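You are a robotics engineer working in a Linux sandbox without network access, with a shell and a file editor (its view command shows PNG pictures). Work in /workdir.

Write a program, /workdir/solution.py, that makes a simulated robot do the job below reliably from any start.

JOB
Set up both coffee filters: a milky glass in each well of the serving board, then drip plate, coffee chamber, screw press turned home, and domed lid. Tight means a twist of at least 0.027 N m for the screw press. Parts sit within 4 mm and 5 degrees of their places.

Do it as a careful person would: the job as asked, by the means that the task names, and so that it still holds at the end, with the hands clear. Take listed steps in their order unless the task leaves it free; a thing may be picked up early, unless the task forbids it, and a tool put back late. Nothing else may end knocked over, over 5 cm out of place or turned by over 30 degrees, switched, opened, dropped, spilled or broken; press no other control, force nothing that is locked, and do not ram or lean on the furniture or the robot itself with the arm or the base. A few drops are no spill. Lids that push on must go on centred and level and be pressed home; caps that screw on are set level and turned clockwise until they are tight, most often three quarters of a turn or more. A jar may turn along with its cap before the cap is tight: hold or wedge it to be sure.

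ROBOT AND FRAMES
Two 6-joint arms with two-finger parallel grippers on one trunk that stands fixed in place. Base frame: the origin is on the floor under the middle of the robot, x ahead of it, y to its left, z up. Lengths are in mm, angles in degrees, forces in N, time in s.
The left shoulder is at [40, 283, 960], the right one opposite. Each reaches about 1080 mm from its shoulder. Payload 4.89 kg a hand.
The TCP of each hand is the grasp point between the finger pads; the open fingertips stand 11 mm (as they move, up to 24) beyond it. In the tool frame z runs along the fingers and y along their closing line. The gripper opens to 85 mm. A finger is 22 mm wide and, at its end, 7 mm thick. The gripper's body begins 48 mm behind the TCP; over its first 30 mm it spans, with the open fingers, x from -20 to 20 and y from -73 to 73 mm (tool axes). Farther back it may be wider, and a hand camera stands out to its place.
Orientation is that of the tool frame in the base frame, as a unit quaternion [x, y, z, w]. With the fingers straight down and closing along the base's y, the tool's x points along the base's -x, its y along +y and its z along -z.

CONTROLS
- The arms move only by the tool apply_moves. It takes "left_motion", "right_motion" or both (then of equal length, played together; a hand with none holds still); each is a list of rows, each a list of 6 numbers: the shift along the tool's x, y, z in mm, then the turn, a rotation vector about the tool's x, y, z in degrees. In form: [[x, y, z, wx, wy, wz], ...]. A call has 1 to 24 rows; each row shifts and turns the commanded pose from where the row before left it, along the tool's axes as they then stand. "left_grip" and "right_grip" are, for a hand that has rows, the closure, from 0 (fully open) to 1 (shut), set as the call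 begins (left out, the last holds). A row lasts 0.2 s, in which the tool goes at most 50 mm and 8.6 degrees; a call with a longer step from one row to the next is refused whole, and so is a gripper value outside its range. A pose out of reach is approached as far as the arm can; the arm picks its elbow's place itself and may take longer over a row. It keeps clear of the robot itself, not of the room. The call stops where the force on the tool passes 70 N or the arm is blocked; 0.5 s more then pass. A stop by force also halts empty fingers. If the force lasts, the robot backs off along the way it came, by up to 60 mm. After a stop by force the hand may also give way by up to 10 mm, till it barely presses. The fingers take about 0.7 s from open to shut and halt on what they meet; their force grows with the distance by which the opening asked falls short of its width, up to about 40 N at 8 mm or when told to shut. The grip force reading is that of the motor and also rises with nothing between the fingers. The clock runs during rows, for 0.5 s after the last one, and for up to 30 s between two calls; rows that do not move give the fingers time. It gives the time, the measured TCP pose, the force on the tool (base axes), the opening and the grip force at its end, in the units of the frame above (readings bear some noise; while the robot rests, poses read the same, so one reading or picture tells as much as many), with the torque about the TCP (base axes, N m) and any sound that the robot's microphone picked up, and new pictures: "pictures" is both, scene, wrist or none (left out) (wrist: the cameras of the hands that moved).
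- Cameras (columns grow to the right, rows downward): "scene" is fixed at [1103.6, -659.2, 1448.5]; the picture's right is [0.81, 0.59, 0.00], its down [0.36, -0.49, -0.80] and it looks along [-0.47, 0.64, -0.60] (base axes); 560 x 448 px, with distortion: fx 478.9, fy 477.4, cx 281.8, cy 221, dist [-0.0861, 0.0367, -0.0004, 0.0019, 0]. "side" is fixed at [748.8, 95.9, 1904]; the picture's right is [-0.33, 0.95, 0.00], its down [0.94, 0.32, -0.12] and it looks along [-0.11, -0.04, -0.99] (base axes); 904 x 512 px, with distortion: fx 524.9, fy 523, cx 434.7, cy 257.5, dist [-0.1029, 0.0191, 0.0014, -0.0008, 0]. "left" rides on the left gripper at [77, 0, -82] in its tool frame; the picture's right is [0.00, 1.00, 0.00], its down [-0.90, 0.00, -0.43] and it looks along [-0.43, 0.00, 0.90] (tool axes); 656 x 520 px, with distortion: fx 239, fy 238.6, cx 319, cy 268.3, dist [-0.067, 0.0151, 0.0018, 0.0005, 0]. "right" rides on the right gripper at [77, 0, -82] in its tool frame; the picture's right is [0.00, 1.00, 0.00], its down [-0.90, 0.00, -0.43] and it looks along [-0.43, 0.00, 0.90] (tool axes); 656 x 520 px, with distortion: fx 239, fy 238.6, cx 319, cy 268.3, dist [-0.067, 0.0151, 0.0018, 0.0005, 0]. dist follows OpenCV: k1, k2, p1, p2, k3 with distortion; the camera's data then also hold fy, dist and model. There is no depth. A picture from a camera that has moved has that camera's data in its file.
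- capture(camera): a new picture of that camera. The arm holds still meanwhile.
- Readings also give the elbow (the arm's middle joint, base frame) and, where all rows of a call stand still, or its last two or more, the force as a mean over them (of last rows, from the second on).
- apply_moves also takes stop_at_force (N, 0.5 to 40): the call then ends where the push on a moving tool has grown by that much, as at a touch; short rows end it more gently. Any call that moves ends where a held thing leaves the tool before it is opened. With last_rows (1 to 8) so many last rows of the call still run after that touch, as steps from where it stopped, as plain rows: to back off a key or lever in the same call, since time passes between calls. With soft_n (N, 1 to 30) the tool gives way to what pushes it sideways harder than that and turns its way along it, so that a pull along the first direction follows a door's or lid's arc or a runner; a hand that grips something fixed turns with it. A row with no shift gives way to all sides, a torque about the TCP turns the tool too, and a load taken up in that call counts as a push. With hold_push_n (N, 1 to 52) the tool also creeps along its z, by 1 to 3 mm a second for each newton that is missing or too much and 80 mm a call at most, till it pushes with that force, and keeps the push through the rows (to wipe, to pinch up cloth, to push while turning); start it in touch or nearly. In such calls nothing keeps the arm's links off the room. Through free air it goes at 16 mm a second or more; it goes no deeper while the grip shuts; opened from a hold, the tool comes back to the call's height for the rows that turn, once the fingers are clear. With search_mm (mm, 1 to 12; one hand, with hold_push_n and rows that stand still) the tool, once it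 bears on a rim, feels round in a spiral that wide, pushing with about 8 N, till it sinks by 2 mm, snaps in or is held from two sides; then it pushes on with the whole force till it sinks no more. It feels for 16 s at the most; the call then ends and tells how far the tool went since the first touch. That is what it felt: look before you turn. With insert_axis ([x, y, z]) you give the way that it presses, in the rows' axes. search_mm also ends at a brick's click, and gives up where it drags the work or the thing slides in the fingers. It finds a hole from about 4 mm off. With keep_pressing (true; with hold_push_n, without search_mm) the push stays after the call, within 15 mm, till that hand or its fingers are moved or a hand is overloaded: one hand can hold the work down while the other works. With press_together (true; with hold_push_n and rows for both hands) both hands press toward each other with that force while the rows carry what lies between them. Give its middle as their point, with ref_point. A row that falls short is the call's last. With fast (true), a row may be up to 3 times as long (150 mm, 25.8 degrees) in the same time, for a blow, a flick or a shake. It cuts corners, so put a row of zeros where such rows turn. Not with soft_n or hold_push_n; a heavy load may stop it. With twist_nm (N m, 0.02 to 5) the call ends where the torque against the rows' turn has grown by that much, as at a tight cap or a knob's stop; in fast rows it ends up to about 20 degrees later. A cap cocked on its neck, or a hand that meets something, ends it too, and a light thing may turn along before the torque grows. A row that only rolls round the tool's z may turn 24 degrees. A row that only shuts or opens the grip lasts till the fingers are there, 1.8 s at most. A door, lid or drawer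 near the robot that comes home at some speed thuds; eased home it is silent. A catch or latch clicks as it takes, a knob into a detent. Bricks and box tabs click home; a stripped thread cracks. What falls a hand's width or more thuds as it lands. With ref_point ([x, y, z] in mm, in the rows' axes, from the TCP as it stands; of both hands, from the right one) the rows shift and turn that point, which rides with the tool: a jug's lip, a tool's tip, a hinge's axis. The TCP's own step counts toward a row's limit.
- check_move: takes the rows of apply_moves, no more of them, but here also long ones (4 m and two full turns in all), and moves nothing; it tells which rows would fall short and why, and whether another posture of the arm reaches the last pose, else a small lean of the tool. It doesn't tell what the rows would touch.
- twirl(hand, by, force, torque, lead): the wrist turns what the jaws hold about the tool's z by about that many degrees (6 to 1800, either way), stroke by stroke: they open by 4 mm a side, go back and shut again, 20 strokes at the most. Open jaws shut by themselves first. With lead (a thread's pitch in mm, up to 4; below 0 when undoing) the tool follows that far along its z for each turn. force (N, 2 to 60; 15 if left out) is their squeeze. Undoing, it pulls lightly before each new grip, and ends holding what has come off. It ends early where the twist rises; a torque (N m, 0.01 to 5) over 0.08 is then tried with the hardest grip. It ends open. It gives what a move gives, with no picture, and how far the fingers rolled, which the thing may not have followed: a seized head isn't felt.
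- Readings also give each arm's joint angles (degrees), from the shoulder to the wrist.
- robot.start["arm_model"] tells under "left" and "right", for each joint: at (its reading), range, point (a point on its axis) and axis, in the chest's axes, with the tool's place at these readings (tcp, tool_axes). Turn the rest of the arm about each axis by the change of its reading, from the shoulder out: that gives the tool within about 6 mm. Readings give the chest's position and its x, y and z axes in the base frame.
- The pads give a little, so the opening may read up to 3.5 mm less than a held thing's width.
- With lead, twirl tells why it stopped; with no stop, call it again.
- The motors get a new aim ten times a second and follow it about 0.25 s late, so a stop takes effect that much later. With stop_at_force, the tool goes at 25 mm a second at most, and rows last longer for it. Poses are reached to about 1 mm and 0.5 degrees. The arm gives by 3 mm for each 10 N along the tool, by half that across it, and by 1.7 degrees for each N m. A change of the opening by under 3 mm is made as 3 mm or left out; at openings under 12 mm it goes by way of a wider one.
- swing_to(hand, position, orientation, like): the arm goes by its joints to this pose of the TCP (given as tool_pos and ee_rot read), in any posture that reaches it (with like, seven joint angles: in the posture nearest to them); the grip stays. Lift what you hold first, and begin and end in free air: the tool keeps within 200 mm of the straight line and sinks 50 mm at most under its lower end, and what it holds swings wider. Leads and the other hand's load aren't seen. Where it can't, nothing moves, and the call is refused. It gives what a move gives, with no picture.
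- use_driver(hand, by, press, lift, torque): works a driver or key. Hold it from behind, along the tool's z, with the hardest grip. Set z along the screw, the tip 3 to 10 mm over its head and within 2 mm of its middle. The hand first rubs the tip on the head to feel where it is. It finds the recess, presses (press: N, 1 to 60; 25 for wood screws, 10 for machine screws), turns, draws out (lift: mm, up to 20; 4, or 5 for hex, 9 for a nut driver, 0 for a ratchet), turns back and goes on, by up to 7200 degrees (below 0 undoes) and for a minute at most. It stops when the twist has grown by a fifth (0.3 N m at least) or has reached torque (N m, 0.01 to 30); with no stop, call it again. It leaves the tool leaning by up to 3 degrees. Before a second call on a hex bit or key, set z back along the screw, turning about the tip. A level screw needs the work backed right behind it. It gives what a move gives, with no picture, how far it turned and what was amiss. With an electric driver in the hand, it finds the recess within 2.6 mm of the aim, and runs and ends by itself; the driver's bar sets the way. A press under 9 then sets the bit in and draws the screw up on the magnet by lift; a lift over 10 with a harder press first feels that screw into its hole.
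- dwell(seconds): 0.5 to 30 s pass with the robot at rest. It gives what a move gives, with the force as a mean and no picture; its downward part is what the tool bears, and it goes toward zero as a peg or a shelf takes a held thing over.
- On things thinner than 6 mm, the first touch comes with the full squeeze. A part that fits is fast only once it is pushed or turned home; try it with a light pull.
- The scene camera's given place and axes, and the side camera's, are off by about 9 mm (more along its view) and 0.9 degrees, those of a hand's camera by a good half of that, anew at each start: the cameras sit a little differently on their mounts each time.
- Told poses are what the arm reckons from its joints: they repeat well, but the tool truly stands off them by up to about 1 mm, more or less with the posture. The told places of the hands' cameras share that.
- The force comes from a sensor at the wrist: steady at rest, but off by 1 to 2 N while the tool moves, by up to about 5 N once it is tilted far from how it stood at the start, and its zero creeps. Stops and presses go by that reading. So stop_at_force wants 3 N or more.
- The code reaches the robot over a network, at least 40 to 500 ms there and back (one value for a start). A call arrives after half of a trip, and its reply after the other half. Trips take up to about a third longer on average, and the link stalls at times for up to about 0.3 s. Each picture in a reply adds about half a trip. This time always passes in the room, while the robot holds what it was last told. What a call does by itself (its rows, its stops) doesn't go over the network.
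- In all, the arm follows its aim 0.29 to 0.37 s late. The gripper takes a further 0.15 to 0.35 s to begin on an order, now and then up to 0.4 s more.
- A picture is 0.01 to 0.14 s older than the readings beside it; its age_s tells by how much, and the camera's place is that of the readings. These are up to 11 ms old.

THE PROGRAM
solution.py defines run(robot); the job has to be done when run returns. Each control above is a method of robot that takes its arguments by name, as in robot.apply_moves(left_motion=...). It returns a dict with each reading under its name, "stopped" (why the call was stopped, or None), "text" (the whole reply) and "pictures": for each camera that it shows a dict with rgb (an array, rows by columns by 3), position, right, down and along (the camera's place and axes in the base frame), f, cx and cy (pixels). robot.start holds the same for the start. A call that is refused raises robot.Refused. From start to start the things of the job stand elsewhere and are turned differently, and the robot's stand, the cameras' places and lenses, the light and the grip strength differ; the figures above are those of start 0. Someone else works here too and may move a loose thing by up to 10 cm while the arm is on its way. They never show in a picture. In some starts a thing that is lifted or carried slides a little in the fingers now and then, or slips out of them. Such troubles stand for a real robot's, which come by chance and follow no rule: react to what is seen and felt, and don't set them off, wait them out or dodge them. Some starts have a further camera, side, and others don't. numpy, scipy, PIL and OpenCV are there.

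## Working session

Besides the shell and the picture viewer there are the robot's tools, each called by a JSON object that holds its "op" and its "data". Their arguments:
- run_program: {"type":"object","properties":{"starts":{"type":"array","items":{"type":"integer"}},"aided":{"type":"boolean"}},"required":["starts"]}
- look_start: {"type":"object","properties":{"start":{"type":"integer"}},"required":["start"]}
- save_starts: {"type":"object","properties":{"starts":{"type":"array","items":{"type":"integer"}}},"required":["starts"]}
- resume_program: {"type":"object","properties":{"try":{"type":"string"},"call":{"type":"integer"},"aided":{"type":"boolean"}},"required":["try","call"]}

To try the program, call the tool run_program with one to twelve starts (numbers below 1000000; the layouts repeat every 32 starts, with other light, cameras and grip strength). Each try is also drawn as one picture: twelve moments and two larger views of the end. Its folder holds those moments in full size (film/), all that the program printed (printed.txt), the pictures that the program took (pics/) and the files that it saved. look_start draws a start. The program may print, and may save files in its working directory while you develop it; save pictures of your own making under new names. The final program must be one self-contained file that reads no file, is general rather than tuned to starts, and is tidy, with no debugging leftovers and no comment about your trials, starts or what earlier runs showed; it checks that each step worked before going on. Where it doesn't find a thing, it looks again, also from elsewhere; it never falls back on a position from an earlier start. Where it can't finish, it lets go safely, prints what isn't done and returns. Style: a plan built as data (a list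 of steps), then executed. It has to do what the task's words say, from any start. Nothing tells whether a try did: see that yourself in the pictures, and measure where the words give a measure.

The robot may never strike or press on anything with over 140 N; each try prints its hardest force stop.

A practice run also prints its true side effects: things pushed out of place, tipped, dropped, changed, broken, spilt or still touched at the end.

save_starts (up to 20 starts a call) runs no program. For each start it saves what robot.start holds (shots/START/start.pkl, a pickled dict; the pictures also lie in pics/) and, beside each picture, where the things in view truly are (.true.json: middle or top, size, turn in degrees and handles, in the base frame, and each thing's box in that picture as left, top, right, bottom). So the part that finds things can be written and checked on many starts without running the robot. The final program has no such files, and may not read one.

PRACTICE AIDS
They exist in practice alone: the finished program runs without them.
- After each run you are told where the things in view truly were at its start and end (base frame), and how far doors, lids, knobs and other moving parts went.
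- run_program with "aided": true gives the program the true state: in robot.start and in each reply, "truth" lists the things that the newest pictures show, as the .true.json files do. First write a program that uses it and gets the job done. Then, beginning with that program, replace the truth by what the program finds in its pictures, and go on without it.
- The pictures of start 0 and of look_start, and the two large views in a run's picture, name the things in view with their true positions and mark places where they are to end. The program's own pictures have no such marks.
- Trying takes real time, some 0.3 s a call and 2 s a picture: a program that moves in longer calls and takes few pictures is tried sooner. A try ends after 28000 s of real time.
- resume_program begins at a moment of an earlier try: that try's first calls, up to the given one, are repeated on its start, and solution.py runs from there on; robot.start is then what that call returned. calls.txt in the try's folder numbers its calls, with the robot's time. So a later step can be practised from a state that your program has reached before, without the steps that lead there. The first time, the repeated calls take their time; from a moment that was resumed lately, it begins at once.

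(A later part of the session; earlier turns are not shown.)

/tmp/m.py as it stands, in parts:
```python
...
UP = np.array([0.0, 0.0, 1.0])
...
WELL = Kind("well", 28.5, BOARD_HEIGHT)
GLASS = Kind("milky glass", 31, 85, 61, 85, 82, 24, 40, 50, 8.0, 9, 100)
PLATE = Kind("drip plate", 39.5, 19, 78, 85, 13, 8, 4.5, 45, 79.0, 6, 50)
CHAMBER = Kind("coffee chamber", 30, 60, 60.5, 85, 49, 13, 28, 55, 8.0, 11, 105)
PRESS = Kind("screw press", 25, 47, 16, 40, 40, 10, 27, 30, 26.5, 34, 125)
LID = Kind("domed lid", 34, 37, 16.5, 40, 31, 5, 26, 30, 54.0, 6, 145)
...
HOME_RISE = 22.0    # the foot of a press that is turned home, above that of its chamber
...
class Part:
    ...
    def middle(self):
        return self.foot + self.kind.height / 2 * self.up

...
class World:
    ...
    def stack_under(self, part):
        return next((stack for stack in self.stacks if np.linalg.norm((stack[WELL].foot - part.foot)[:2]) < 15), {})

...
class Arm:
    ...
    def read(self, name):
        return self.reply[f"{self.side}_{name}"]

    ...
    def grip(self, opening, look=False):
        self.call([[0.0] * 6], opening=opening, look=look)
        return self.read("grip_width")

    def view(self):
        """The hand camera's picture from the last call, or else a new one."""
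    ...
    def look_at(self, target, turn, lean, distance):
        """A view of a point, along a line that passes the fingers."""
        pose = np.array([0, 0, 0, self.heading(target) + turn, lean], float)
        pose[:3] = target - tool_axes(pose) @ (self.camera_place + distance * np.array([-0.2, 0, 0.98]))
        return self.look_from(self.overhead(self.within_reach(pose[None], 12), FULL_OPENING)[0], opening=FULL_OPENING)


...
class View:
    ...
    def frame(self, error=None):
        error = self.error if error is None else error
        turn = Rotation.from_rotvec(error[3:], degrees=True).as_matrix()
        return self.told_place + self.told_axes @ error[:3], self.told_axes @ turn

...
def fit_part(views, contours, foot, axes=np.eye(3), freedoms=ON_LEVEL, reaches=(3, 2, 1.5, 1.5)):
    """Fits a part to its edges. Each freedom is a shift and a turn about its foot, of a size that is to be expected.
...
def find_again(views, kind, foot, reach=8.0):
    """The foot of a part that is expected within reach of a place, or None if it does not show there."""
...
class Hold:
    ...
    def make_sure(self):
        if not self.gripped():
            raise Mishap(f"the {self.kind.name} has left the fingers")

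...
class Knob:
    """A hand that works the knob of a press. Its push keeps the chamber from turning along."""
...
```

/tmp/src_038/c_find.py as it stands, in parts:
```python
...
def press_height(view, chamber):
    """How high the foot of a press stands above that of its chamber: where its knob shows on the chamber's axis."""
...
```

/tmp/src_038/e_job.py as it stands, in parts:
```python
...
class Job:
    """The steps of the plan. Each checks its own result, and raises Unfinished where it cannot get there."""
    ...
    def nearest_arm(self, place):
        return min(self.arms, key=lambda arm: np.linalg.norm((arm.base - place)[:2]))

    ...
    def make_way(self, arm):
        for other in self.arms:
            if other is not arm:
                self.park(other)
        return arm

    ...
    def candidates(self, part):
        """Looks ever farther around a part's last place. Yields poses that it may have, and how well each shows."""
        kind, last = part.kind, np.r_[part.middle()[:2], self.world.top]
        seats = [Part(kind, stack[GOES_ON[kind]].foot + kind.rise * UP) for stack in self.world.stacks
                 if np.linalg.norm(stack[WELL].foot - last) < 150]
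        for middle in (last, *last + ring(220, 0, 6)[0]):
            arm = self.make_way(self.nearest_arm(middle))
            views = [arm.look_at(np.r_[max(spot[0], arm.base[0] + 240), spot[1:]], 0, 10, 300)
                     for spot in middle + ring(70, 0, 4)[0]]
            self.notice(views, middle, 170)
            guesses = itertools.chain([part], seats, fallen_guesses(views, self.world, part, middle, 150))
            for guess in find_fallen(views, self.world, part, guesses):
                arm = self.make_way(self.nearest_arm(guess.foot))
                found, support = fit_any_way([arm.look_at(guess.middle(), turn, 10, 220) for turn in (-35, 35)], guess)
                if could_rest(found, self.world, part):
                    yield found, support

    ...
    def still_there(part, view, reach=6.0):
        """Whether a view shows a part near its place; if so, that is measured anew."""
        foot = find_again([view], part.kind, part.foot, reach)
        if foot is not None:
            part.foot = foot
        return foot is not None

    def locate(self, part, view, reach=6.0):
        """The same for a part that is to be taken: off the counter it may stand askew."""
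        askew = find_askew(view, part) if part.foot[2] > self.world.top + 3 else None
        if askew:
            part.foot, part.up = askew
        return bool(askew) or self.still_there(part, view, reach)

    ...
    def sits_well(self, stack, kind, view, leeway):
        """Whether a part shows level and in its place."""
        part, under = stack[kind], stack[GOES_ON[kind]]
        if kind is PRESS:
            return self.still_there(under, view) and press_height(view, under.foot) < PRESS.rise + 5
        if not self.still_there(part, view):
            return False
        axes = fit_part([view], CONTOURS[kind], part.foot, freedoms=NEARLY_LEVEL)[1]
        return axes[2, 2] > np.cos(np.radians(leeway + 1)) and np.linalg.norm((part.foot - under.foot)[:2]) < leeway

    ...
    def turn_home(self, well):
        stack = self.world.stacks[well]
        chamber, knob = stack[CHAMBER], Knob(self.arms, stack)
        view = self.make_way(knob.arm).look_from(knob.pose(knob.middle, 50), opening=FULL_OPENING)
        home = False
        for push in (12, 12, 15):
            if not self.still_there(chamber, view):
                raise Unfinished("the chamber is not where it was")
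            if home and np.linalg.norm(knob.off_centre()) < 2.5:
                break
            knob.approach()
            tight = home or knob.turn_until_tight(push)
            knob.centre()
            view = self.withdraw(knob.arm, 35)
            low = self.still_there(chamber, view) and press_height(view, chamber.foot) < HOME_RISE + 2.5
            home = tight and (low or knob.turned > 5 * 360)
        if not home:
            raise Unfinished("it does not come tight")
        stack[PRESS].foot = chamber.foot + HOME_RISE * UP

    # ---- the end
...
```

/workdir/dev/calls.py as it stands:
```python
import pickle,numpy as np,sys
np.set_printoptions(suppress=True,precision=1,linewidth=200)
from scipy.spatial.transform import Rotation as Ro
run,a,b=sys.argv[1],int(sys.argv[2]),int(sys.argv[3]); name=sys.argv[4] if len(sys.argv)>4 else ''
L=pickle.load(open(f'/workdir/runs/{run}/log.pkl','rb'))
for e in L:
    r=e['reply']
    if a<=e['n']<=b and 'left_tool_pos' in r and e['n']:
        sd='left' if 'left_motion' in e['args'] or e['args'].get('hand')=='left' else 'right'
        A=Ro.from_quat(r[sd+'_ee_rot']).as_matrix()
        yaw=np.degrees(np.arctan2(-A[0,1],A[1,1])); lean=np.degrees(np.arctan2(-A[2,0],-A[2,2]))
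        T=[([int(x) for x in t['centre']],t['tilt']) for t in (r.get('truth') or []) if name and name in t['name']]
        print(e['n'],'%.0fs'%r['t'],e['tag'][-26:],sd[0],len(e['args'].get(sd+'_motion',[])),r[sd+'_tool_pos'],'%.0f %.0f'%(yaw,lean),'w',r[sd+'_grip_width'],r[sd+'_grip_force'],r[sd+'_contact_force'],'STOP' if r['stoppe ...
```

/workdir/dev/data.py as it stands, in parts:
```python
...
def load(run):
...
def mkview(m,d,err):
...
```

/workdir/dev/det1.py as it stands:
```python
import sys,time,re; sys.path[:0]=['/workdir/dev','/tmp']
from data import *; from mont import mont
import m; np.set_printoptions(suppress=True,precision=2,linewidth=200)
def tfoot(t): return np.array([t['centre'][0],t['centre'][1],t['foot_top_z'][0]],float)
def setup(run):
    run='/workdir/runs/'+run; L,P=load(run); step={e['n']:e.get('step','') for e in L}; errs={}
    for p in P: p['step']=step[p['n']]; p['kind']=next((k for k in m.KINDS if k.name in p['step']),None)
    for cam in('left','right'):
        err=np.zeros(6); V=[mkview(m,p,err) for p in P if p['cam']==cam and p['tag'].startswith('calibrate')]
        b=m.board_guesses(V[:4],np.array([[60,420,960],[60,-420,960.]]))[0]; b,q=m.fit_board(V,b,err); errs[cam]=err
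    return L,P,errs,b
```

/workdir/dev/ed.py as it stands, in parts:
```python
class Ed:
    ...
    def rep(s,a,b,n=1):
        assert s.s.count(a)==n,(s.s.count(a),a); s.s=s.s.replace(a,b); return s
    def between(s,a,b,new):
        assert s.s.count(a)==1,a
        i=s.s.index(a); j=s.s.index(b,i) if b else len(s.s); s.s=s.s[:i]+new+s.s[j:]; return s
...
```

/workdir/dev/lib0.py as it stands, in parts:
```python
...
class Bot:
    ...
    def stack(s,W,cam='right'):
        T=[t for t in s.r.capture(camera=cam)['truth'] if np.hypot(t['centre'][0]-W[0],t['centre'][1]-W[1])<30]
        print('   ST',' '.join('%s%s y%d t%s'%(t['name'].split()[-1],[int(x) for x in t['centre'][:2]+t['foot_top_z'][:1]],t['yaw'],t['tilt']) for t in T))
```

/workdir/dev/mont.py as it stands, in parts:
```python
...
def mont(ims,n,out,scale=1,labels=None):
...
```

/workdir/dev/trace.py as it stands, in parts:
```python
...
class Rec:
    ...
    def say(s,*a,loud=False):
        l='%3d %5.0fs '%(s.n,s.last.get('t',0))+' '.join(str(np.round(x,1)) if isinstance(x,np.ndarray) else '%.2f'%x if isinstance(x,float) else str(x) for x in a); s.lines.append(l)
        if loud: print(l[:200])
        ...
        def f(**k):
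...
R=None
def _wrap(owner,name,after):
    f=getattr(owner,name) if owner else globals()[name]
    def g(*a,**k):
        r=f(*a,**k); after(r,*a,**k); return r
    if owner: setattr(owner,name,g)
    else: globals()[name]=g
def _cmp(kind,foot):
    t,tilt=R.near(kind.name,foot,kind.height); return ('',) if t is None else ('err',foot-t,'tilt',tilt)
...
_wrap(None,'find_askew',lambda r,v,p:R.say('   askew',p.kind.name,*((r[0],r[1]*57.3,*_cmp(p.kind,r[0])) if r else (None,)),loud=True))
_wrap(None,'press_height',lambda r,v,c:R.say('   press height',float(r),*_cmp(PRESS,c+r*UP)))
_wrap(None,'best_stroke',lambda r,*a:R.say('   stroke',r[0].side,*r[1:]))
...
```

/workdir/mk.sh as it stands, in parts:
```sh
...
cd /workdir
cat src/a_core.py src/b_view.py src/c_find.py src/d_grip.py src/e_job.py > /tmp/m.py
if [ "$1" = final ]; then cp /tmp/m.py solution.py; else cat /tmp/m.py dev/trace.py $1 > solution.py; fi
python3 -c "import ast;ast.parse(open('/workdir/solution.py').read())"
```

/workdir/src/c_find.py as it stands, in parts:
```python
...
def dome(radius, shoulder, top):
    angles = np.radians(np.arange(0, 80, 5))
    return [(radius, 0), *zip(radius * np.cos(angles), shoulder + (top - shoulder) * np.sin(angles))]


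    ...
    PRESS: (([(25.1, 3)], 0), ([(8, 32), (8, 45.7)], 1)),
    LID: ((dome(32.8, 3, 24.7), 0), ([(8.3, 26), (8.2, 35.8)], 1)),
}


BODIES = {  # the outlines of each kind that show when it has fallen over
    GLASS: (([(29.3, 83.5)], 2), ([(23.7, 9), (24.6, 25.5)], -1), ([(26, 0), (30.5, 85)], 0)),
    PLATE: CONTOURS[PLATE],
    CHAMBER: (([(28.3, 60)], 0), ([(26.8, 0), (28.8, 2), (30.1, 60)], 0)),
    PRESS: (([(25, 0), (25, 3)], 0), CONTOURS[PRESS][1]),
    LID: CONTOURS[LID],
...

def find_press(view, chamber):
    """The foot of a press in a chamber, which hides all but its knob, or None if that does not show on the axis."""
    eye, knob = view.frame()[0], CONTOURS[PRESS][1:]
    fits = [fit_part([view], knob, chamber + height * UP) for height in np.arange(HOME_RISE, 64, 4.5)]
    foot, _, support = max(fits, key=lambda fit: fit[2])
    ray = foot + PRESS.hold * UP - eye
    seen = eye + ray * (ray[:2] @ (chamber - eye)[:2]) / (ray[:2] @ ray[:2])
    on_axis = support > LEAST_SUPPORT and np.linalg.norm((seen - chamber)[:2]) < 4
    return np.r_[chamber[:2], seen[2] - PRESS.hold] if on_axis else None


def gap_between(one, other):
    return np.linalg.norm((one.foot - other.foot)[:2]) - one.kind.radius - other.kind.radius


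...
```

View /tmp/o.png

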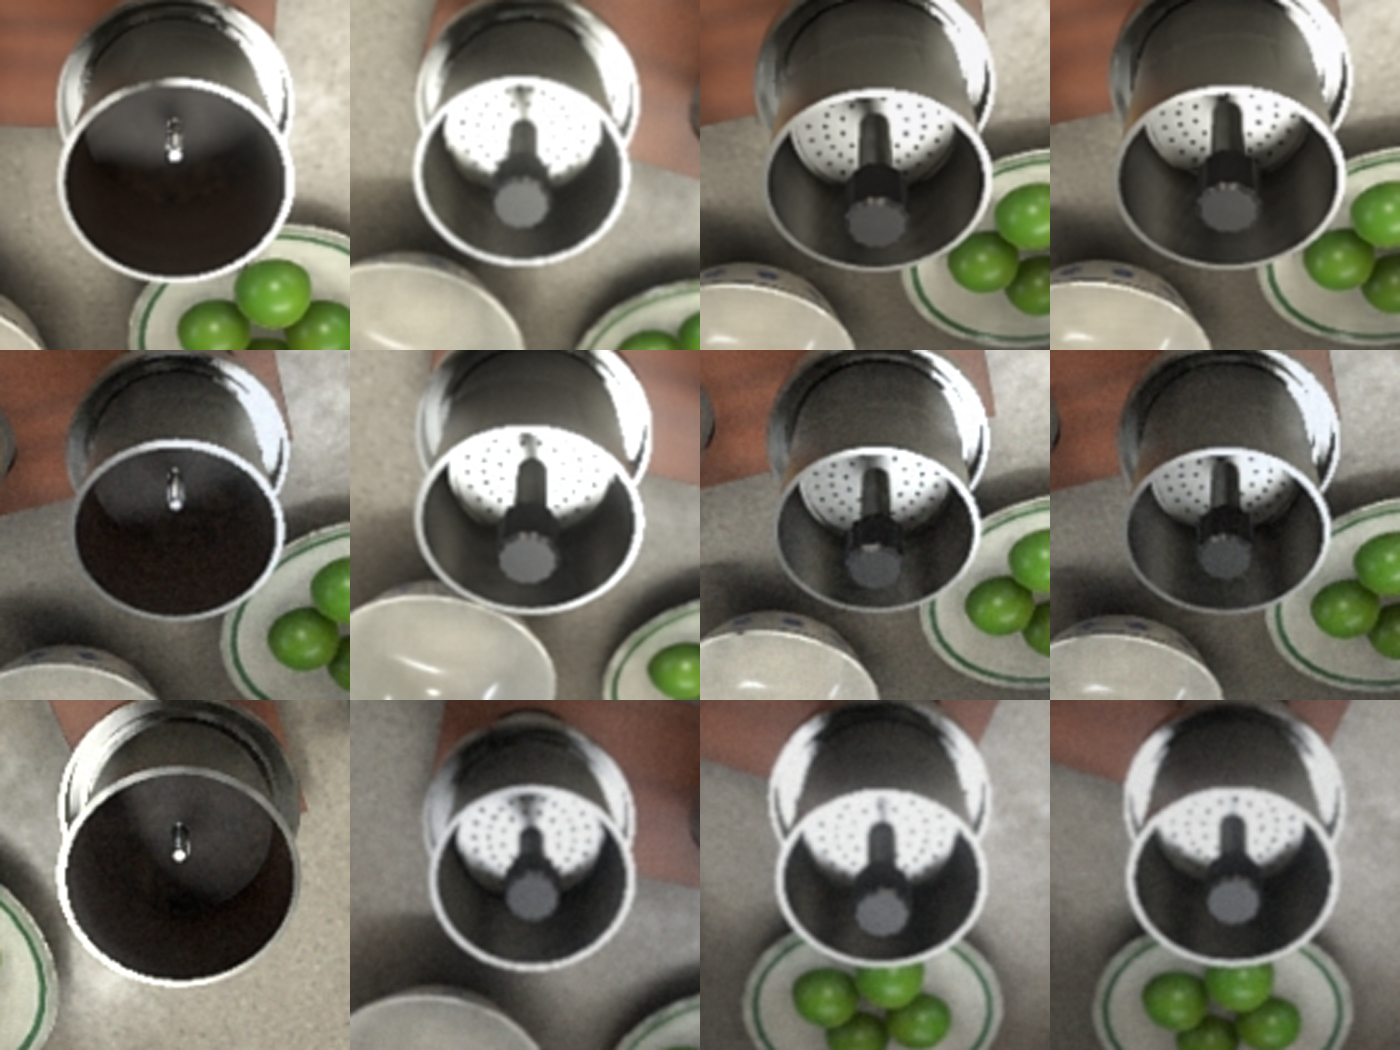

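```bash
cd /workdir && cat > dev/presstest.py <<'EOF'
import sys; sys.path[:0]=['/workdir/dev']
from det1 import *
import pickle,os,glob
if not os.path.exists('/tmp/press.pkl'):
    C=[]
    for run in sorted(os.path.basename(r) for r in glob.glob('/workdir/runs/03[1-8]_*')):
        try: L,P,errs,b=setup(run)
        except Exception as e: print(run,e); continue
        for p in P:
            if p['cam'] not in errs or not p.get('truth'): continue
            has=(('turn' in p['step'] and ('withdraw' in p['tag'] or 'look_from' in p['tag'])) or (p['kind'] is m.PRESS and p['tag'].endswith('carry_to/release/withdraw')))
            none=(p['kind'] is m.CHAMBER and p['tag'].endswith('carry_to/release/withdraw'))
            if has or none: C.append((run,has,errs[p['cam']],{**p,'kind':0}))
    pickle.dump(C,open('/tmp/press.pkl','wb'))
D=[]
for run,has,err,p in pickle.load(open('/tmp/press.pkl','rb')):
    v=mkview(m,p,err)
    T=[t for t in p['truth'] if t['name']==m.CHAMBER.name]
    if not T: continue
    t=min(T,key=lambda t:np.linalg.norm(np.array(t['centre'])-v.hand[0]))
    ch=m.find_again([v],m.CHAMBER,tfoot(t)+[0,0,.1],6)
    if ch is None: print(run,p['n'],'no chamber'); continue
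    tp=[q for q in p['truth'] if q['name']==m.PRESS.name]
    tp=min(tp,key=lambda q:np.linalg.norm(np.array(q['centre'])-ch)) if tp else None
    row=[]
    for r in (7.0,7.4,7.8):
        knob=(([(r,47)],-1),); eye=v.frame()[0]
        foot,_,s=max((m.fit_part([v],knob,ch+h*m.UP) for h in np.arange(m.HOME_RISE,64,4.5)),key=lambda f:f[2])
        ray=foot+47*m.UP-eye; seen=eye+ray*(ray[:2]@(ch-eye)[:2])/(ray[:2]@ray[:2])
        row+=[s,np.linalg.norm((seen-ch)[:2]),seen[2]-47-ch[2]-(tp['foot_top_z'][0]-t['foot_top_z'][0] if has else 0)]
    D.append([has]+row)
    if (has and (row[3]<0.6 or abs(row[5])>1.5)) or (not has and row[3]>0.45): print(run,p['n'],has,np.array(row))
D=np.array(D,float)
for h in (1,0):
    d=D[D[:,0]==h,1:]; print(h,len(d)); print(np.percentile(d,[0,5,50,95,100],axis=0))
EOF
timeout 570 python3 dev/presstest.py 2>&1 | tail -60
```

```text
031_start1 list index out of range
034_start40 [Errno 2] No such file or directory: '/workdir/runs/034_start40/log.pkl'
035_start40 [Errno 2] No such file or directory: '/workdir/runs/035_start40/log.pkl'
032_start35 282 True [ 0.68  0.24 -0.89  0.76  0.47 -1.8   0.64  0.75 -1.57]
032_start36 283 True [ 0.84  0.04 -1.1   0.84  0.28 -1.8   0.8   0.23 -2.02]
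032_start38 274 True [ 0.96  0.12 -0.4   0.56  0.37 -1.31  0.44  0.17 -2.06]
033_start40 140 False [ 0.36  0.88 42.19  0.48  0.23 44.89  0.4   0.   45.06]
033_start40 214 True [ 0.92  0.11 -0.54  0.64  0.26 -1.94  0.52  0.39 -2.27]
033_start42 218 True [ 0.88  0.14 -0.43  0.68  0.25 -1.53  0.56  0.27 -1.94]
033_start42 309 True [ 0.76  0.12 -0.68  0.76  0.35 -1.58  0.8   0.01 -2.01]
036_start41 331 True [ 0.72  0.06 -0.42  0.88  0.08 -1.83  0.88  0.16 -1.75]
036_start43 165 True [ 0.92  0.12 -0.68  0.68  0.31 -1.84  0.52  0.08 -2.12]
036_start46 374 True [ 0.88  0.21 -0.13  0.56  0.52 -0.75  0.56  0.24 -1.42]
037_start36 83 False [ 0.64  0.37 51.41  0.6   0.15 50.73  0.44  0.54 49.82]
037_start36 833 True [ 0.76  0.19 -0.84  0.84  0.21 -1.91  0.84  0.01 -1.74]
037_start46 94 False [ 0.44  0.09 63.36  0.52  0.07 54.16  0.36  0.43 53.89]
037_start46 441 True [ 0.8   0.24 -1.08  0.92  0.08 -1.53  0.84  0.15 -1.43]
037_start46 852 True [ 0.92  0.11 -0.17  0.56  0.21 -0.82  0.48  0.09 -1.31]
1 114
[[ 0.56  0.   -1.47  0.56  0.   -1.94  0.4   0.   -2.27]
 [ 0.72  0.02 -0.89  0.63  0.07 -1.66  0.52  0.04 -1.97]
 [ 0.88  0.16  0.19  0.84  0.24 -0.22  0.68  0.26 -0.95]
 [ 0.96  0.39  0.87  0.92  0.47  0.67  0.88  0.57 -0.02]
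 [ 0.96  0.55  1.04  0.96  0.59  0.81  0.92  0.84  1.57]]
0 44
[[ 0.2   0.02 15.34  0.12  0.06 15.4   0.16  0.   22.79]
 [ 0.21  0.07 42.2   0.24  0.12 40.91  0.24  0.03 38.84]
 [ 0.32  0.62 53.71  0.32  0.58 53.79  0.32  0.71 54.13]
 [ 0.48  2.03 64.18  0.47  1.94 63.82  0.47  1.87 63.93]
 [ 0.64  2.28 65.8   0.6   3.03 64.59  0.6   2.15 64.98]]
```

```bash
cd /workdir && cat > /tmp/p2.py <<'EOF'
import sys; sys.path.insert(0,'dev')
from ed import Ed
with Ed('c_find.py') as e:
    e.between('def find_press(view, chamber):','def gap_between','''def find_press(view, chamber):
    """The foot of a press that is sunk in a chamber, from where its knob shows on the axis; None if it does not."""
    fits = [fit_part([view], KNOB_TOP, chamber + height * UP) for height in np.arange(HOME_RISE, 40, 4.5)]
    foot, _, support = max(fits, key=lambda fit: fit[2])
    eye = view.frame()[0]
    ray = foot + PRESS.height * UP - eye
    knob = eye + ray * (ray[:2] @ (chamber - eye)[:2]) / (ray[:2] @ ray[:2])
    on_axis = np.linalg.norm((knob - chamber)[:2]) < 2.5
    return np.r_[chamber[:2], knob[2] - PRESS.height] if on_axis and support > 0.5 else None


''')
    e.rep('''    LID: ((dome(32.8, 3, 24.7), 0), ([(8.3, 26), (8.2, 35.8)], 1)),
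}


BODIES''','''    LID: ((dome(32.8, 3, 24.7), 0), ([(8.3, 26), (8.2, 35.8)], 1)),
}
KNOB_TOP = (([(7, PRESS.height)], -1),)
BODIES''')
with Ed('e_job.py') as e:
    e.rep('''                 if np.linalg.norm(stack[WELL].foot - last) < 150]
        for middle in''','''                 if np.linalg.norm(stack[WELL].foot - last) < 150 and kind not in stack]
        for seat in seats if kind is PRESS else ():
            if self.in_chamber(seat, self.make_way(self.nearest_arm(seat.foot)).look_at(seat.middle(), 0, 10, 190)):
                yield seat, 1.0
        for middle in''')
    e.rep('''    def locate(self, part, view, reach=6.0):
        """The same for a part that is to be taken: off the counter it may stand askew."""
''','''    def in_chamber(self, press, view):
        """The same for a press in a chamber, which hides much of it."""
        chamber = self.world.stack_under(press).get(CHAMBER)
        foot = find_press(view, chamber.foot) if chamber and self.still_there(chamber, view) else None
        if foot is not None:
            press.foot, press.up = foot, UP
        return foot is not None

    def locate(self, part, view, reach=6.0):
        """The same for a part that is to be taken: off the counter it may stand askew."""
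        if part.kind is PRESS and self.in_chamber(part, view):
            return True
''')
    e.rep("return self.still_there(under, view) and press_height(view, under.foot) < PRESS.rise + 5",
          "return self.in_chamber(part, view) and part.foot[2] - under.foot[2] < PRESS.rise + 4")
    e.rep("chamber, knob = stack[CHAMBER], Knob(self.arms, stack)","chamber, press, knob = stack[CHAMBER], stack[PRESS], Knob(self.arms, stack)")
    e.rep("low = self.still_there(chamber, view) and press_height(view, chamber.foot) < HOME_RISE + 2.5",
          "low = self.in_chamber(press, view) and press.foot[2] - chamber.foot[2] < HOME_RISE + 2")
    e.rep("        stack[PRESS].foot = chamber.foot + HOME_RISE * UP\n","")
s=open('dev/trace.py').read()
s=s.replace("_wrap(None,'press_height',lambda r,v,c:R.say('   press height',float(r),*_cmp(PRESS,c+r*UP)))","_wrap(None,'find_press',lambda r,v,c:R.say('   press height',*((None,) if r is None else (float(r[2]-c[2]),*_cmp(PRESS,r))),loud=r is None))")
open('dev/trace.py','w').write(s)
EOF
python3 /tmp/p2.py && cat > dev/x_reset.py <<'EOF'


_once={GLASS,PLATE,CHAMBER}; _sw=Job.sits_well; _ls=Job.lid_sits; _low=Job.lower
def _s(j,stack,kind,view,leeway):
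    ok=_sw(j,stack,kind,view,leeway)
    if stack is j.world.stacks[1] and kind not in _once:
        _once.add(kind); R.say('PRACTICE reset',kind.name,loud=True); return False
    return ok
def _l(j,stack):
    ok=_ls(j,stack)
    if stack is j.world.stacks[0] and 'lid' not in _once:
        _once.add('lid'); R.say('PRACTICE inspect',loud=True); return False
    return ok
def _lo(j,seat,yaw,wary):
    ok=_low(j,seat,yaw,wary)
    if j.hold.kind is PRESS and 'left' not in _once:
        _once.add('left'); R.say('PRACTICE let go in the chamber',loud=True); j.hold.arm.grip(26); j.hold.make_sure()
    return ok
Job.sits_well=_s; Job.lid_sits=_l; Job.lower=_lo
EOF
./mk.sh dev/x_reset.py && cat > /tmp/t.py <<'EOF'
import sys; sys.path[:0]=['/workdir/dev']
from det1 import *
import pickle
D=[]
for run,has,err,p in pickle.load(open('/tmp/press.pkl','rb')):
    v=mkview(m,p,err)
    T=[t for t in p['truth'] if t['name']==m.CHAMBER.name]
    t=min(T,key=lambda t:np.linalg.norm(np.array(t['centre'])-v.hand[0]))
    ch=m.find_again([v],m.CHAMBER,tfoot(t)+[0,0,.1],6)
    f=m.find_press(v,ch)
    if (f is not None)!=has: print(run,p['n'],has,f,ch)
    if has and f is not None: D.append(f[2]-ch[2])
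print(np.sort(D).round(1))
EOF
python3 /tmp/t.py
```

```text
[20.9 21.1 21.1 21.2 21.3 21.3 21.3 21.3 21.4 21.4 21.4 21.4 21.5 21.5 21.6 21.6 21.6 21.6 21.6 21.6 21.6 21.7 21.7 21.7 21.7 21.7 21.7 21.7 21.7 21.8 21.9 21.9 21.9 21.9 22.1 22.4 22.4 22.4 24.5
 24.9 25.1 25.1 25.3 25.4 25.5 25.5 25.5 25.6 25.6 25.7 25.8 25.8 25.9 25.9 25.9 26.  26.  26.  26.1 26.2 26.2 26.2 26.3 26.3 26.3 26.3 26.3 26.3 26.3 26.3 26.3 26.3 26.4 26.4 26.4 26.4 26.4 26.5
 26.5 26.5 26.5 26.5 26.5 26.5 26.5 26.5 26.6 26.6 26.6 26.6 26.6 26.6 26.6 26.6 26.6 26.7 26.7 26.7 26.7 26.7 26.7 26.7 26.7 26.7 26.8 26.8 26.8 26.9 26.9 26.9 26.9 27.  27.  27. ]
```

{"op": "run_program", "data": {"starts": [64,65], "aided": true}}

```text
start 64: the program ran to its end; ended at 958 s after 254 calls; force stops 0; side effects: none; picture: runs/039_start64/film.png
truly, at the start (base frame, mm): milky glass middle [752.0, 178.0, 842.0], turned -2.0 degrees; drip plate middle [885.0, 375.0, 809.0], turned 99.0 degrees; coffee chamber middle [722.0, 335.0, 830.0], turned -16.0 degrees; domed lid middle [899.0, 199.0, 818.0], turned 177.0 degrees; milky glass middle [715.0, -110.0, 842.0], turned -57.0 degrees; drip plate middle [834.0, -310.0, 809.0], turned 38.0 degrees; coffee chamber middle [704.0, -320.0, 830.0], turned -93.0 degrees; domed lid middle [709.0, -213.0, 818.0], turned 77.0 degrees; screw press middle [740.0, -4.0, 823.0], turned 11.0 degrees; screw press middle [753.0, 88.0, 823.0], turned 11.0 degrees; juice glass middle [1000.0, 265.0, 848.0], turned -90.0 degrees; serving board middle [855.0, -10.0, 809.0], turned -90.0 degrees; lime half middle [1009.0, 110.0, 820.0], turned -90.0 degrees; lime half middle [1040.0, 142.0, 821.0], turned 180.0 degrees
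truly, at the end (base frame, mm): milky glass middle [856.0, 48.0, 850.0], turned 3.0 degrees; drip plate middle [857.0, 50.0, 896.0], turned 93.0 degrees; coffee chamber middle [858.0, 51.0, 925.0], turned -19.0 degrees; domed lid middle [899.0, 199.0, 818.0], turned 177.0 degrees; milky glass middle [855.0, -68.0, 850.0], turned -57.0 degrees; drip plate middle [855.0, -70.0, 896.0], turned 39.0 degrees; coffee chamber middle [763.0, 4.0, 830.0], turned -96.0 degrees; domed lid middle [709.0, -213.0, 818.0], turned 77.0 degrees; screw press middle [763.0, 4.0, 850.0], turned 0.0 degrees; screw press middle [753.0, 88.0, 823.0], turned 11.0 degrees
truly, parts that move: utensil drawer slides from 0 (shut) to 315 (open) mm: 0 at the start, 0 to 0 on the way, 0 at the end; spoon drawer slides from 0 (shut) to 315 (open) mm: 0 at the start, 0 to 0 on the way, 0 at the end
[854.6 -70.5 945.5] 0.00 err [-1.4 -0.5  0.5] tilt 0
112   327s    support screw press 0.38 true [-0.2  0.   0. ] 0
112   327s    SLID False [0. 0. 0.] [0. 0. 0.] 0.38
113   331s    support screw press 0.39 true [-0.4 -0.2 -0. ] 1
113   331s    SLID False [0. 0. 0.] [0. 0. 0.] 0.39
114   335s    support screw press 0.38 true [-0.7 -0.5  0.6] 0
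114   335s    SLID False [0. 0. 0.] [0. 0. 0.] 0.38
115   339s    support screw press 0.42 true [-0.4  0.3  0.4] 0
115   339s    SLID False [0. 0. 0.] [0. 0. 0.] 0.42
121   353s    again coffee chamber None [854.4 -70.6 895.4] err [  -3.6 -121.6    0.4] tilt 0
123   361s    press height None
131   401s   confirm screw press 0.49 [787.8  13.5 831.1] 134.03
139   440s   confirm screw press 0.32 [983.4  39.  834.7] 50.39
142   452s   confirm screw press 0.48 [983.3 -89.8 811.2] 123.97
149   485s   confirm screw press 0.52 [885.  195.5 828.5] 83.28
151   493s   confirm screw press 0.55 [975.  142.1 836.2] 78.32
153   500s   confirm screw press 0.48 [968.4  86.7 818.9] 113.64
159   528s   confirm screw press 0.51 [621.3 202.2 811.3] 114.31
161   535s   searched screw press [623.1 329.7 811.2] 114.36 err [-129.9  241.7  -11.8] tilt 0
161   535s   turnover left 609.06 [623.1 329.7 824.8  90.1   0. ] [623.1 329.7 837.   79.5   0. ]
173   580s   confirm screw press 0.58 [631.4 389.6 792.6] 115.22
181   615s   confirm screw press 0.39 [910.1 190.5 838.8] 125.58
183   622s   confirm screw press 0.43 [962.8 481.5 824.3] 63.21
205   737s   confirm screw press 0.49 [886.9 200.1 826.5] 65.72
207   745s   confirm screw press 0.26 [777.   -3.7 827.1] 88.12
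209   752s   confirm screw press 0.39 [824.5  59.4 826.3] 80.04
209   752s   searched screw press [601.4 345.8 820.4] 114.58 err [-151.6  257.8   -2.6] tilt 0
209   752s   turnover left 72.46 [577.2 345.7 826.6   0.   40. ] [613.2 347.1 848.7   6.4 -55. ]
221   798s   confirm screw press 0.46 [610.7 394.6 828.4] 117.31
227   826s   confirm screw press 0.43 [887.2 206.6 827.4] 70.99
229   833s   confirm screw press 0.35 [964.8 487.8 829.2] 61.95
243   902s   confirm screw press 0.20 [435.6 385.5 835.7] 75.01
253   954s   confirm screw press 0.36 [831.4  60.  826.7] 66.26
Could not set the screw press of filter 1: the screw press is not to be found.
Not done: set the screw press of filter 1; turn the screw press of filter 1 home; set the screw press of filter 2; turn the screw press of filter 2 home; set the domed lid of filter 1; set the domed lid of filter 2; inspect both filters.

start 65: the program ran to its end; ended at 1256 s after 479 calls; force stops 0; side effects: none; picture: runs/039_start65/film.png
truly, at the start (base frame, mm): milky glass middle [807.0, -146.0, 842.0], turned 22.0 degrees; drip plate middle [947.0, -36.0, 809.0], turned -16.0 degrees; coffee chamber middle [1026.0, -167.0, 830.0], turned 34.0 degrees; domed lid middle [740.0, -26.0, 818.0], turned 170.0 degrees; milky glass middle [448.0, -186.0, 842.0], turned 104.0 degrees; drip plate middle [332.0, -175.0, 809.0], turned 171.0 degrees; coffee chamber middle [347.0, -48.0, 830.0], turned -14.0 degrees; domed lid middle [478.0, -78.0, 818.0], turned 80.0 degrees; screw press middle [896.0, -199.0, 823.0], turned 18.0 degrees; screw press middle [643.0, -42.0, 823.0], turned -42.0 degrees; pork piece middle [417.0, -349.0, 825.0], turned 90.0 degrees; pork bowl middle [390.0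, -350.0, 833.0], turned -180.0 degrees; pork piece middle [390.0, -378.0, 824.0], turned 0.0 degrees; mixing bowl middle [570.0, -350.0, 827.0], turned -180.0 degrees; pork piece middle [390.0, -322.0, 824.0], turned -180.0 degrees; pork piece middle [362.0, -350.0, 824.0], turned -90.0 degrees
truly, at the end (base frame, mm): milky glass middle [700.0, -155.0, 850.0], turned 21.0 degrees; drip plate middle [699.0, -156.0, 896.0], turned -122.0 degrees; coffee chamber middle [699.0, -155.0, 925.0], turned -62.0 degrees; domed lid middle [699.0, -154.0, 968.0], turned 161.0 degrees; milky glass middle [582.0, -154.0, 850.0], turned 111.0 degrees; drip plate middle [581.0, -155.0, 896.0], turned 110.0 degrees; coffee chamber middle [581.0, -155.0, 925.0], turned -66.0 degrees; domed lid middle [524.0, -78.0, 819.0], turned -179.0 degrees; screw press middle [699.0, -155.0, 940.0], turned -78.0 degrees; screw press middle [581.0, -155.0, 940.0], turned -112.0 degrees; pork piece middle [417.0, -349.0, 825.0], turned 90.0 degrees; pork piece middle [390.0, -378.0, 824.0], turned 0.0 degrees; pork bowl middle [390.0, -350.0, 833.0], turned -180.0 degrees; pork piece middle [390.0, -322.0, 824.0], turned -180.0 degrees; pork piece middle [362.0, -350.0, 824.0], turned -90.0 degrees; mixing bowl middle [570.0, -350.0, 827.0], turned -180.0 degrees
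truly, parts that move: utensil drawer slides from 0 (shut) to 315 (open) mm: 0 at the start, 0 to 0 on the way, 0 at the end
ghten True turned 2178 ['0.000', '0.060', '0.063', '0.067', '0.057']
259   633s PRACTICE reset screw press
264   646s    support screw press 0.37 true [-0.7  0.3 -0.1] 1
264   646s    SLID False [0. 0. 0.] [0. 0. 0.] 0.37
265   649s    support screw press 0.41 true [-0.4  0.3 -0.2] 0
265   649s    SLID True [ -3.6   0.2 -10.5] [-0.  -0.3  0. ] 0.90
367   828s    tighten True turned 2201 ['0.003', '0.080', '0.067', '0.060', '0.070']
401   906s PRACTICE reset domed lid
402   908s    askew domed lid [ 697.2 -154.   949.1] [ 0.5  0.4 57.3] err [-0.8  1.  -0.4] tilt 0
403   910s    askew domed lid [ 697.5 -154.   948.8] [ 0.3  0.  57.3] err [-0.5  1.  -0.7] tilt 0
404   912s    askew domed lid [ 697.7 -153.7  948.3] [ 0.1  0.  57.3] err [-0.3  1.3 -1.2] tilt 0
406   917s !! set_part/carry_to/put/sight_seat/look_from None ['heard: thud']
414   933s    again domed lid None [ 583.5 -154.1  948.4] err [-115.5   -0.1   -1.1] tilt 0
414   933s   sits domed lid False off [ 0.6 -0.8] tilt 0.34 true [ 699.  -154.   949.5] 0
415   936s    again domed lid None [ 583.5 -154.1  948.4] err [-115.5   -0.1   -1.1] tilt 0
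415   936s   sits domed lid False off [ 0.6 -0.8] tilt 1.52 true [ 699.  -154.   949.5] 0
416   940s    again domed lid None [ 583.5 -154.1  948.4] err [-115.5   -0.1   -1.1] tilt 0
416   940s   sits domed lid False off [ 0.6 -0.8] tilt 0.56 true [ 699.  -154.   949.5] 0
416   940s PRACTICE inspect
419   951s    askew domed lid None
419   951s    again domed lid None [ 583.5 -154.1  948.4] err [-115.5   -0.1   -1.1] tilt 0
428   998s   confirm domed lid 0.45 [ 666.1 -303.9  803.3] 126.54
434  1031s   confirm domed lid 0.54 [ 588.8 -156.2  954.3] 19.38
436  1039s   confirm domed lid 0.35 [ 733.7 -259.3  822.8] 125.03
444  1082s   confirm domed lid 0.30 [701.9 -83.2 815.2] 121.15
446  1089s   confirm domed lid 0.25 [614.3 -78.7 823.1] 121.59
448  1098s   confirm domed lid 0.53 [522.2 -74.7 827. ] 112.05
456  1138s   confirm domed lid 0.31 [ 592.2 -158.8  965.2] 5.26
458  1146s   confirm domed lid 0.31 [ 505.3 -112.3  838.8] 115.29
472  1222s   confirm domed lid 0.40 [ 505.9 -356.8  817.4] 127.23
478  1253s   confirm domed lid 0.51 [ 687.5 -337.8  792.7] 127.29
478  1253s   searched domed lid [522.3 -76.8 820.8] 130.97 err [-1.7  1.2  1.8] tilt 133
478  1253s   reach False left cost 0.00 [529.2 -70.4 832.  -37.7   0. ]
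Could not inspect both filters: the domed lid has fallen where no hand has the reach and the room to stand it up.
Not done: inspect both filters.
```

```bash
cd /workdir && grep -n "" runs/039_start65/trace.txt | sed -n '/set the domed lid of filter 1/,$p' | head -60; python3 dev/calls.py 039_start65 398 409; ls runs/039_start65/pics | grep -E "^4(0|1)" | grep png
```

```text
246:375   841s == set the domed lid of filter 1
247:377   848s    again domed lid [478.5 -77.3 799.4] moved [ 1.1 -0.1] err [ 0.5  0.7 -0.1] tilt 0
248:378   851s    again domed lid [478.4 -77.1 799.4] moved [-0.1  0.2] err [ 0.4  0.9 -0.1] tilt 0
249:379   853s    again domed lid [478.5 -77.3 799.4] moved [ 0.1 -0.2] err [ 0.5  0.7 -0.1] tilt 0
250:379   853s   reach True left cost 0.00 [478.4 -77.1 849.8 -38.1   0. ]
251:380   855s    hold [-0.2  0.8 50.6] -0.39 bias [ 0.2  0.  -0.4] 0.70 true [-0.  -1.1 -1.1] 0
252:381   860s    support domed lid 1.05 true [-0.8 -0.   0.2] 0
253:381   860s    again coffee chamber [ 582.9 -153.3  894.4] moved [ 1.1 -0.8] err [-0.1  0.7 -0.6] tilt 0
254:382   862s    support domed lid 1.05 true [-0.5 -0.4  0.3] 0
255:385   868s   lowered True [ 0.1 -0.2 -1.6] seat [ 582.9 -153.3  948.4] yaw -37.69
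256:388   873s    again domed lid [ 583.5 -154.1  948.4] moved [ 0.5 -0.5] err [ 0.5  0.9 -1.1] tilt 0
257:388   873s   sits domed lid True off [ 0.6 -0.8] tilt 0.38 true [ 583.  -155.   949.5] 0
258:388   873s    cpu 1.17
259:388   873s == set the domed lid of filter 2
260:390   881s    again domed lid [739.6 -24.  799.4] moved [-0.1 -0.3] err [-0.4  2.  -0.1] tilt 0
261:391   884s    again domed lid [739.8 -24.3 799.4] moved [ 0.3 -0.3] err [-0.2  1.7 -0.1] tilt 0
262:392   887s    again domed lid [740.  -24.2 799.4] moved [0.2 0.1] err [-0.   1.8 -0.1] tilt 0
263:392   887s   reach True right cost 0.00 [739.8 -24.3 849.8  20.5   0. ]
264:393   889s    hold [ 0.1  0.4 50.5] 0.00 bias [-0.1  0.   0.1] 0.87 true [ 0.1 -1.  -1.1] 0
265:394   893s    support domed lid 0.88 true [-1.2 -0.8  0.1] 1
266:394   893s    again coffee chamber [ 697.6 -153.   894.4] moved [-0.3 -0.1] err [-1.4  2.  -0.6] tilt 0
267:395   895s    support domed lid 0.78 true [-0.3 -0.7  0.4] 1
268:398   900s   lowered True [ 0.1  0.5 -0.8] seat [ 697.6 -153.   948.4] yaw 11.56
269:401   906s    again domed lid [ 697.7 -153.9  948.4] moved [ 0.  -1.3] err [-0.3  1.1 -1.1] tilt 0
270:401   906s   sits domed lid True off [ 0.1 -0.9] tilt 0.31 true [ 698.  -155.   949.5] 0
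271:401   906s PRACTICE reset domed lid
272:402   908s    askew domed lid [ 697.2 -154.   949.1] [ 0.5  0.4 57.3] err [-0.8  1.  -0.4] tilt 0
273:403   910s    askew domed lid [ 697.5 -154.   948.8] [ 0.3  0.  57.3] err [-0.5  1.  -0.7] tilt 0
274:404   912s    askew domed lid [ 697.7 -153.7  948.3] [ 0.1  0.  57.3] err [-0.3  1.3 -1.2] tilt 0
275:404   912s   reach True right cost 0.00 [ 697.7 -154.   999.2   11.5    0. ]
276:405   914s    hold [ 0.7  0.1 50.9] 0.43 bias [0. 0. 0.] 0.70 true [-0.1 -1.2 -1. ] 0
277:406   917s !! set_part/carry_to/put/sight_seat/look_from None ['heard: thud']
278:406   917s    support domed lid 1.16 true [ 0.1 -0.4  0.8] 0
279:406   917s    again coffee chamber [ 697.9 -153.1  894.4] moved [ 0.4 -0.1] err [-1.1  1.9 -0.6] tilt 0
280:407   920s    support domed lid 1.03 true [ 0.2  0.1 -0.1] 0
281:410   925s   lowered True [ 0.5  0.2 -0.7] seat [ 697.9 -153.1  948.4] yaw 11.55
282:413   930s    again domed lid [ 698.1 -152.7  948.4] moved [-0.3  0.2] err [-0.9  1.3 -1.1] tilt 0
283:413   930s   sits domed lid True off [0.2 0.4] tilt 0.31 true [ 699.  -154.   949.5] 0
284:413   930s    cpu 1.93
285:413   930s == inspect both filters
286:414   933s    again domed lid None [ 583.5 -154.1  948.4] err [-115.5   -0.1   -1.1] tilt 0
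287:414   933s   sits domed lid False off [ 0.6 -0.8] tilt 0.34 true [ 699.  -154.   949.5] 0
288:415   936s    again domed lid None [ 583.5 -154.1  948.4] err [-115.5   -0.1   -1.1] tilt 0
289:415   936s   sits domed lid False off [ 0.6 -0.8] tilt 1.52 true [ 699.  -154.   949.5] 0
290:416   940s    again domed lid None [ 583.5 -154.1  948.4] err [-115.5   -0.1   -1.1] tilt 0
291:416   940s   sits domed lid False off [ 0.6 -0.8] tilt 0.56 true [ 699.  -154.   949.5] 0
292:416   940s PRACTICE inspect
293:417   943s    again domed lid [ 698.1 -152.8  948.4] moved [-0.  -0.1] err [-0.9  1.2 -1.1] tilt 0
294:417   943s   sits domed lid True off [0.1 0.3] tilt 0.20 true [ 699.  -154.   949.5] 0
295:419   951s    askew domed lid None
296:419   951s    again domed lid None [ 583.5 -154.1  948.4] err [-115.5   -0.1   -1.1] tilt 0
297:426   989s   confirm domed lid 0.62 [522.2 -76.9 821.7] 130.62
298:428   998s   confirm domed lid 0.45 [ 666.1 -303.9  803.3] 126.54
299:434  1031s   confirm domed lid 0.54 [ 588.8 -156.2  954.3] 19.38
300:436  1039s   confirm domed lid 0.35 [ 733.7 -259.3  822.8] 125.03
301:444  1082s   confirm domed lid 0.30 [701.9 -83.2 815.2] 121.15
302:446  1089s   confirm domed lid 0.25 [614.3 -78.7 823.1] 121.59
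303:448  1098s   confirm domed lid 0.53 [522.2 -74.7 827. ] 112.05
304:456  1138s   confirm domed lid 0.31 [ 592.2 -158.8  965.2] 5.26
305:458  1146s   confirm domed lid 0.31 [ 505.3 -112.3  838.8] 115.29
398 900s et_part/carry_to/put/lower r 6 [698.3, -154.3, 998.9] 11 0 w 16.7 25.8 [-0.1, -0.2, 0.3] STOP 
399 902s part/carry_to/release/grip r 1 [698.3, -155.0, 999.1] 11 -0 w 36.9 0.0 [0.0, -0.1, 0.5]  
400 904s /carry_to/release/withdraw r 4 [697.7, -154.7, 1025.0] 11 -0 w 36.9 0.0 [0.1, -0.4, -0.1]  
401 906s /carry_to/release/withdraw r 3 [698.2, -154.9, 1040.2] 11 0 w 85.1 0.0 [0.1, -0.3, -0.1]  []
402 908s o/pick/reach_for/look_from r 3 [698.3, -154.7, 1035.5] 11 -0 w 39.9 0.1 [0.1, -0.3, 0.6]  []
403 910s rt/carry_to/pick/reach_for r 3 [697.8, -155.6, 1024.9] 11 -0 w 39.9 0.0 [0.3, -0.1, 0.8]  []
404 912s rt/carry_to/pick/reach_for r 8 [698.5, -154.9, 1000.1] 11 0 w 39.9 0.1 [0.1, -0.1, 0.9]  []
405 914s et_part/carry_to/pick/grip r 1 [698.5, -154.9, 1000.2] 11 0 w 16.7 25.4 [0.1, 0.1, 0.9]  []
406 917s o/put/sight_seat/look_from r 8 [768.6, -154.0, 1040.7] 11 0 w 16.7 26.3 [-0.4, -0.4, -0.1]  []
407 920s rry_to/put/lower/look_from r 8 [698.9, -155.0, 1018.0] 11 0 w 16.7 25.9 [0.1, -0.2, 0.8]  []
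408 921s et_part/carry_to/put/lower r 2 [699.1, -154.3, 1010.1] 12 0 w 16.7 25.8 [0.3, -0.4, 0.6]  
409 923s et_part/carry_to/put/lower r 8 [699.1, -154.4, 1000.1] 12 0 w 16.7 26.1 [0.3, 0.3, 1.5] STOP 
```

```bash
cd /workdir && cat > /tmp/v.py <<'EOF'
import sys; sys.path[:0]=['/workdir/dev']
from det1 import *
L,P=load('/workdir/runs/039_start65')
ims=[];lab=[]
for p in P:
    if p['n'] in (388,394,395,401,402,403,404,405,406,407,413,414):
        ims.append(p['rgb'] if 'rgb' in p else p['pic']['rgb']); lab.append(p['n'])
        print(p['n'],p['cam'],[(t['centre'],t['tilt']) for t in p['truth'] if 'lid' in t['name']])
mont(ims,4,'/tmp/o.png',0.7,lab)
EOF
python3 /tmp/v.py; cat dev/data.py
```

```text
import pickle,json,cv2,numpy as np,glob,os
def load(run):
    L=pickle.load(open(f'{run}/log.pkl','rb')); out=[]
    files={c:sorted(glob.glob(f'{run}/pics/*_{c}.png'),key=lambda f:int(os.path.basename(f).split('_')[0])) for c in('left','right','scene','side')}
    last=L[0]['reply']
    for i,e in enumerate(L):
        if 'left_tool_pos' in e['reply']: last=e['reply']
        for cam in e['pics']:
            if not files[cam]: continue
            f=files[cam].pop(0)[:-4]
            out.append(dict(n=e['n'],tag=e['tag'],cam=cam,file=f,truth=e['reply'].get('truth'),reply=last))
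    return L,out
def picture(d):
    j=json.load(open(d['file']+'.json')); j['rgb']=cv2.imread(d['file']+'.png')[...,::-1].copy(); return j
def mkview(m,d,err):
    from scipy.spatial.transform import Rotation
    v=m.View(picture(d),err)
    if d['cam'] in('left','right'):
        r=d['reply']; c=d['cam']
        a=np.radians(25.5); N=np.array([[0,1,0],[-np.cos(a),0,-np.sin(a)],[-np.sin(a),0,np.cos(a)]]).T
        A=v.told_axes@N.T; v.hand=v.told_place-A@[76.9,0,-81.1],A
        v.cover(m.hand_balls(r[c+'_grip_width']))
    v.d=d
    return v
def draw(v,pts,col,im=None,sc=1):
    if im is None: im=cv2.resize((v.rgb*(0.5+0.5*v.clear[...,None])).astype(np.uint8),None,fx=sc,fy=sc,interpolation=cv2.INTER_CUBIC)
    for p in v.project(pts):
        if abs(p).max()<3000: cv2.circle(im,(int(((p[0]+.5)*sc-.5)*16),int(((p[1]+.5)*sc-.5)*16)),12,col,-1,cv2.LINE_AA,4)
    return imTraceback (most recent call last):
  File "/tmp/v.py", line 7, in <module>
    ims.append(p['rgb'] if 'rgb' in p else p['pic']['rgb']); lab.append(p['n'])
                                           ~^^^^^^^
KeyError: 'pic'
```

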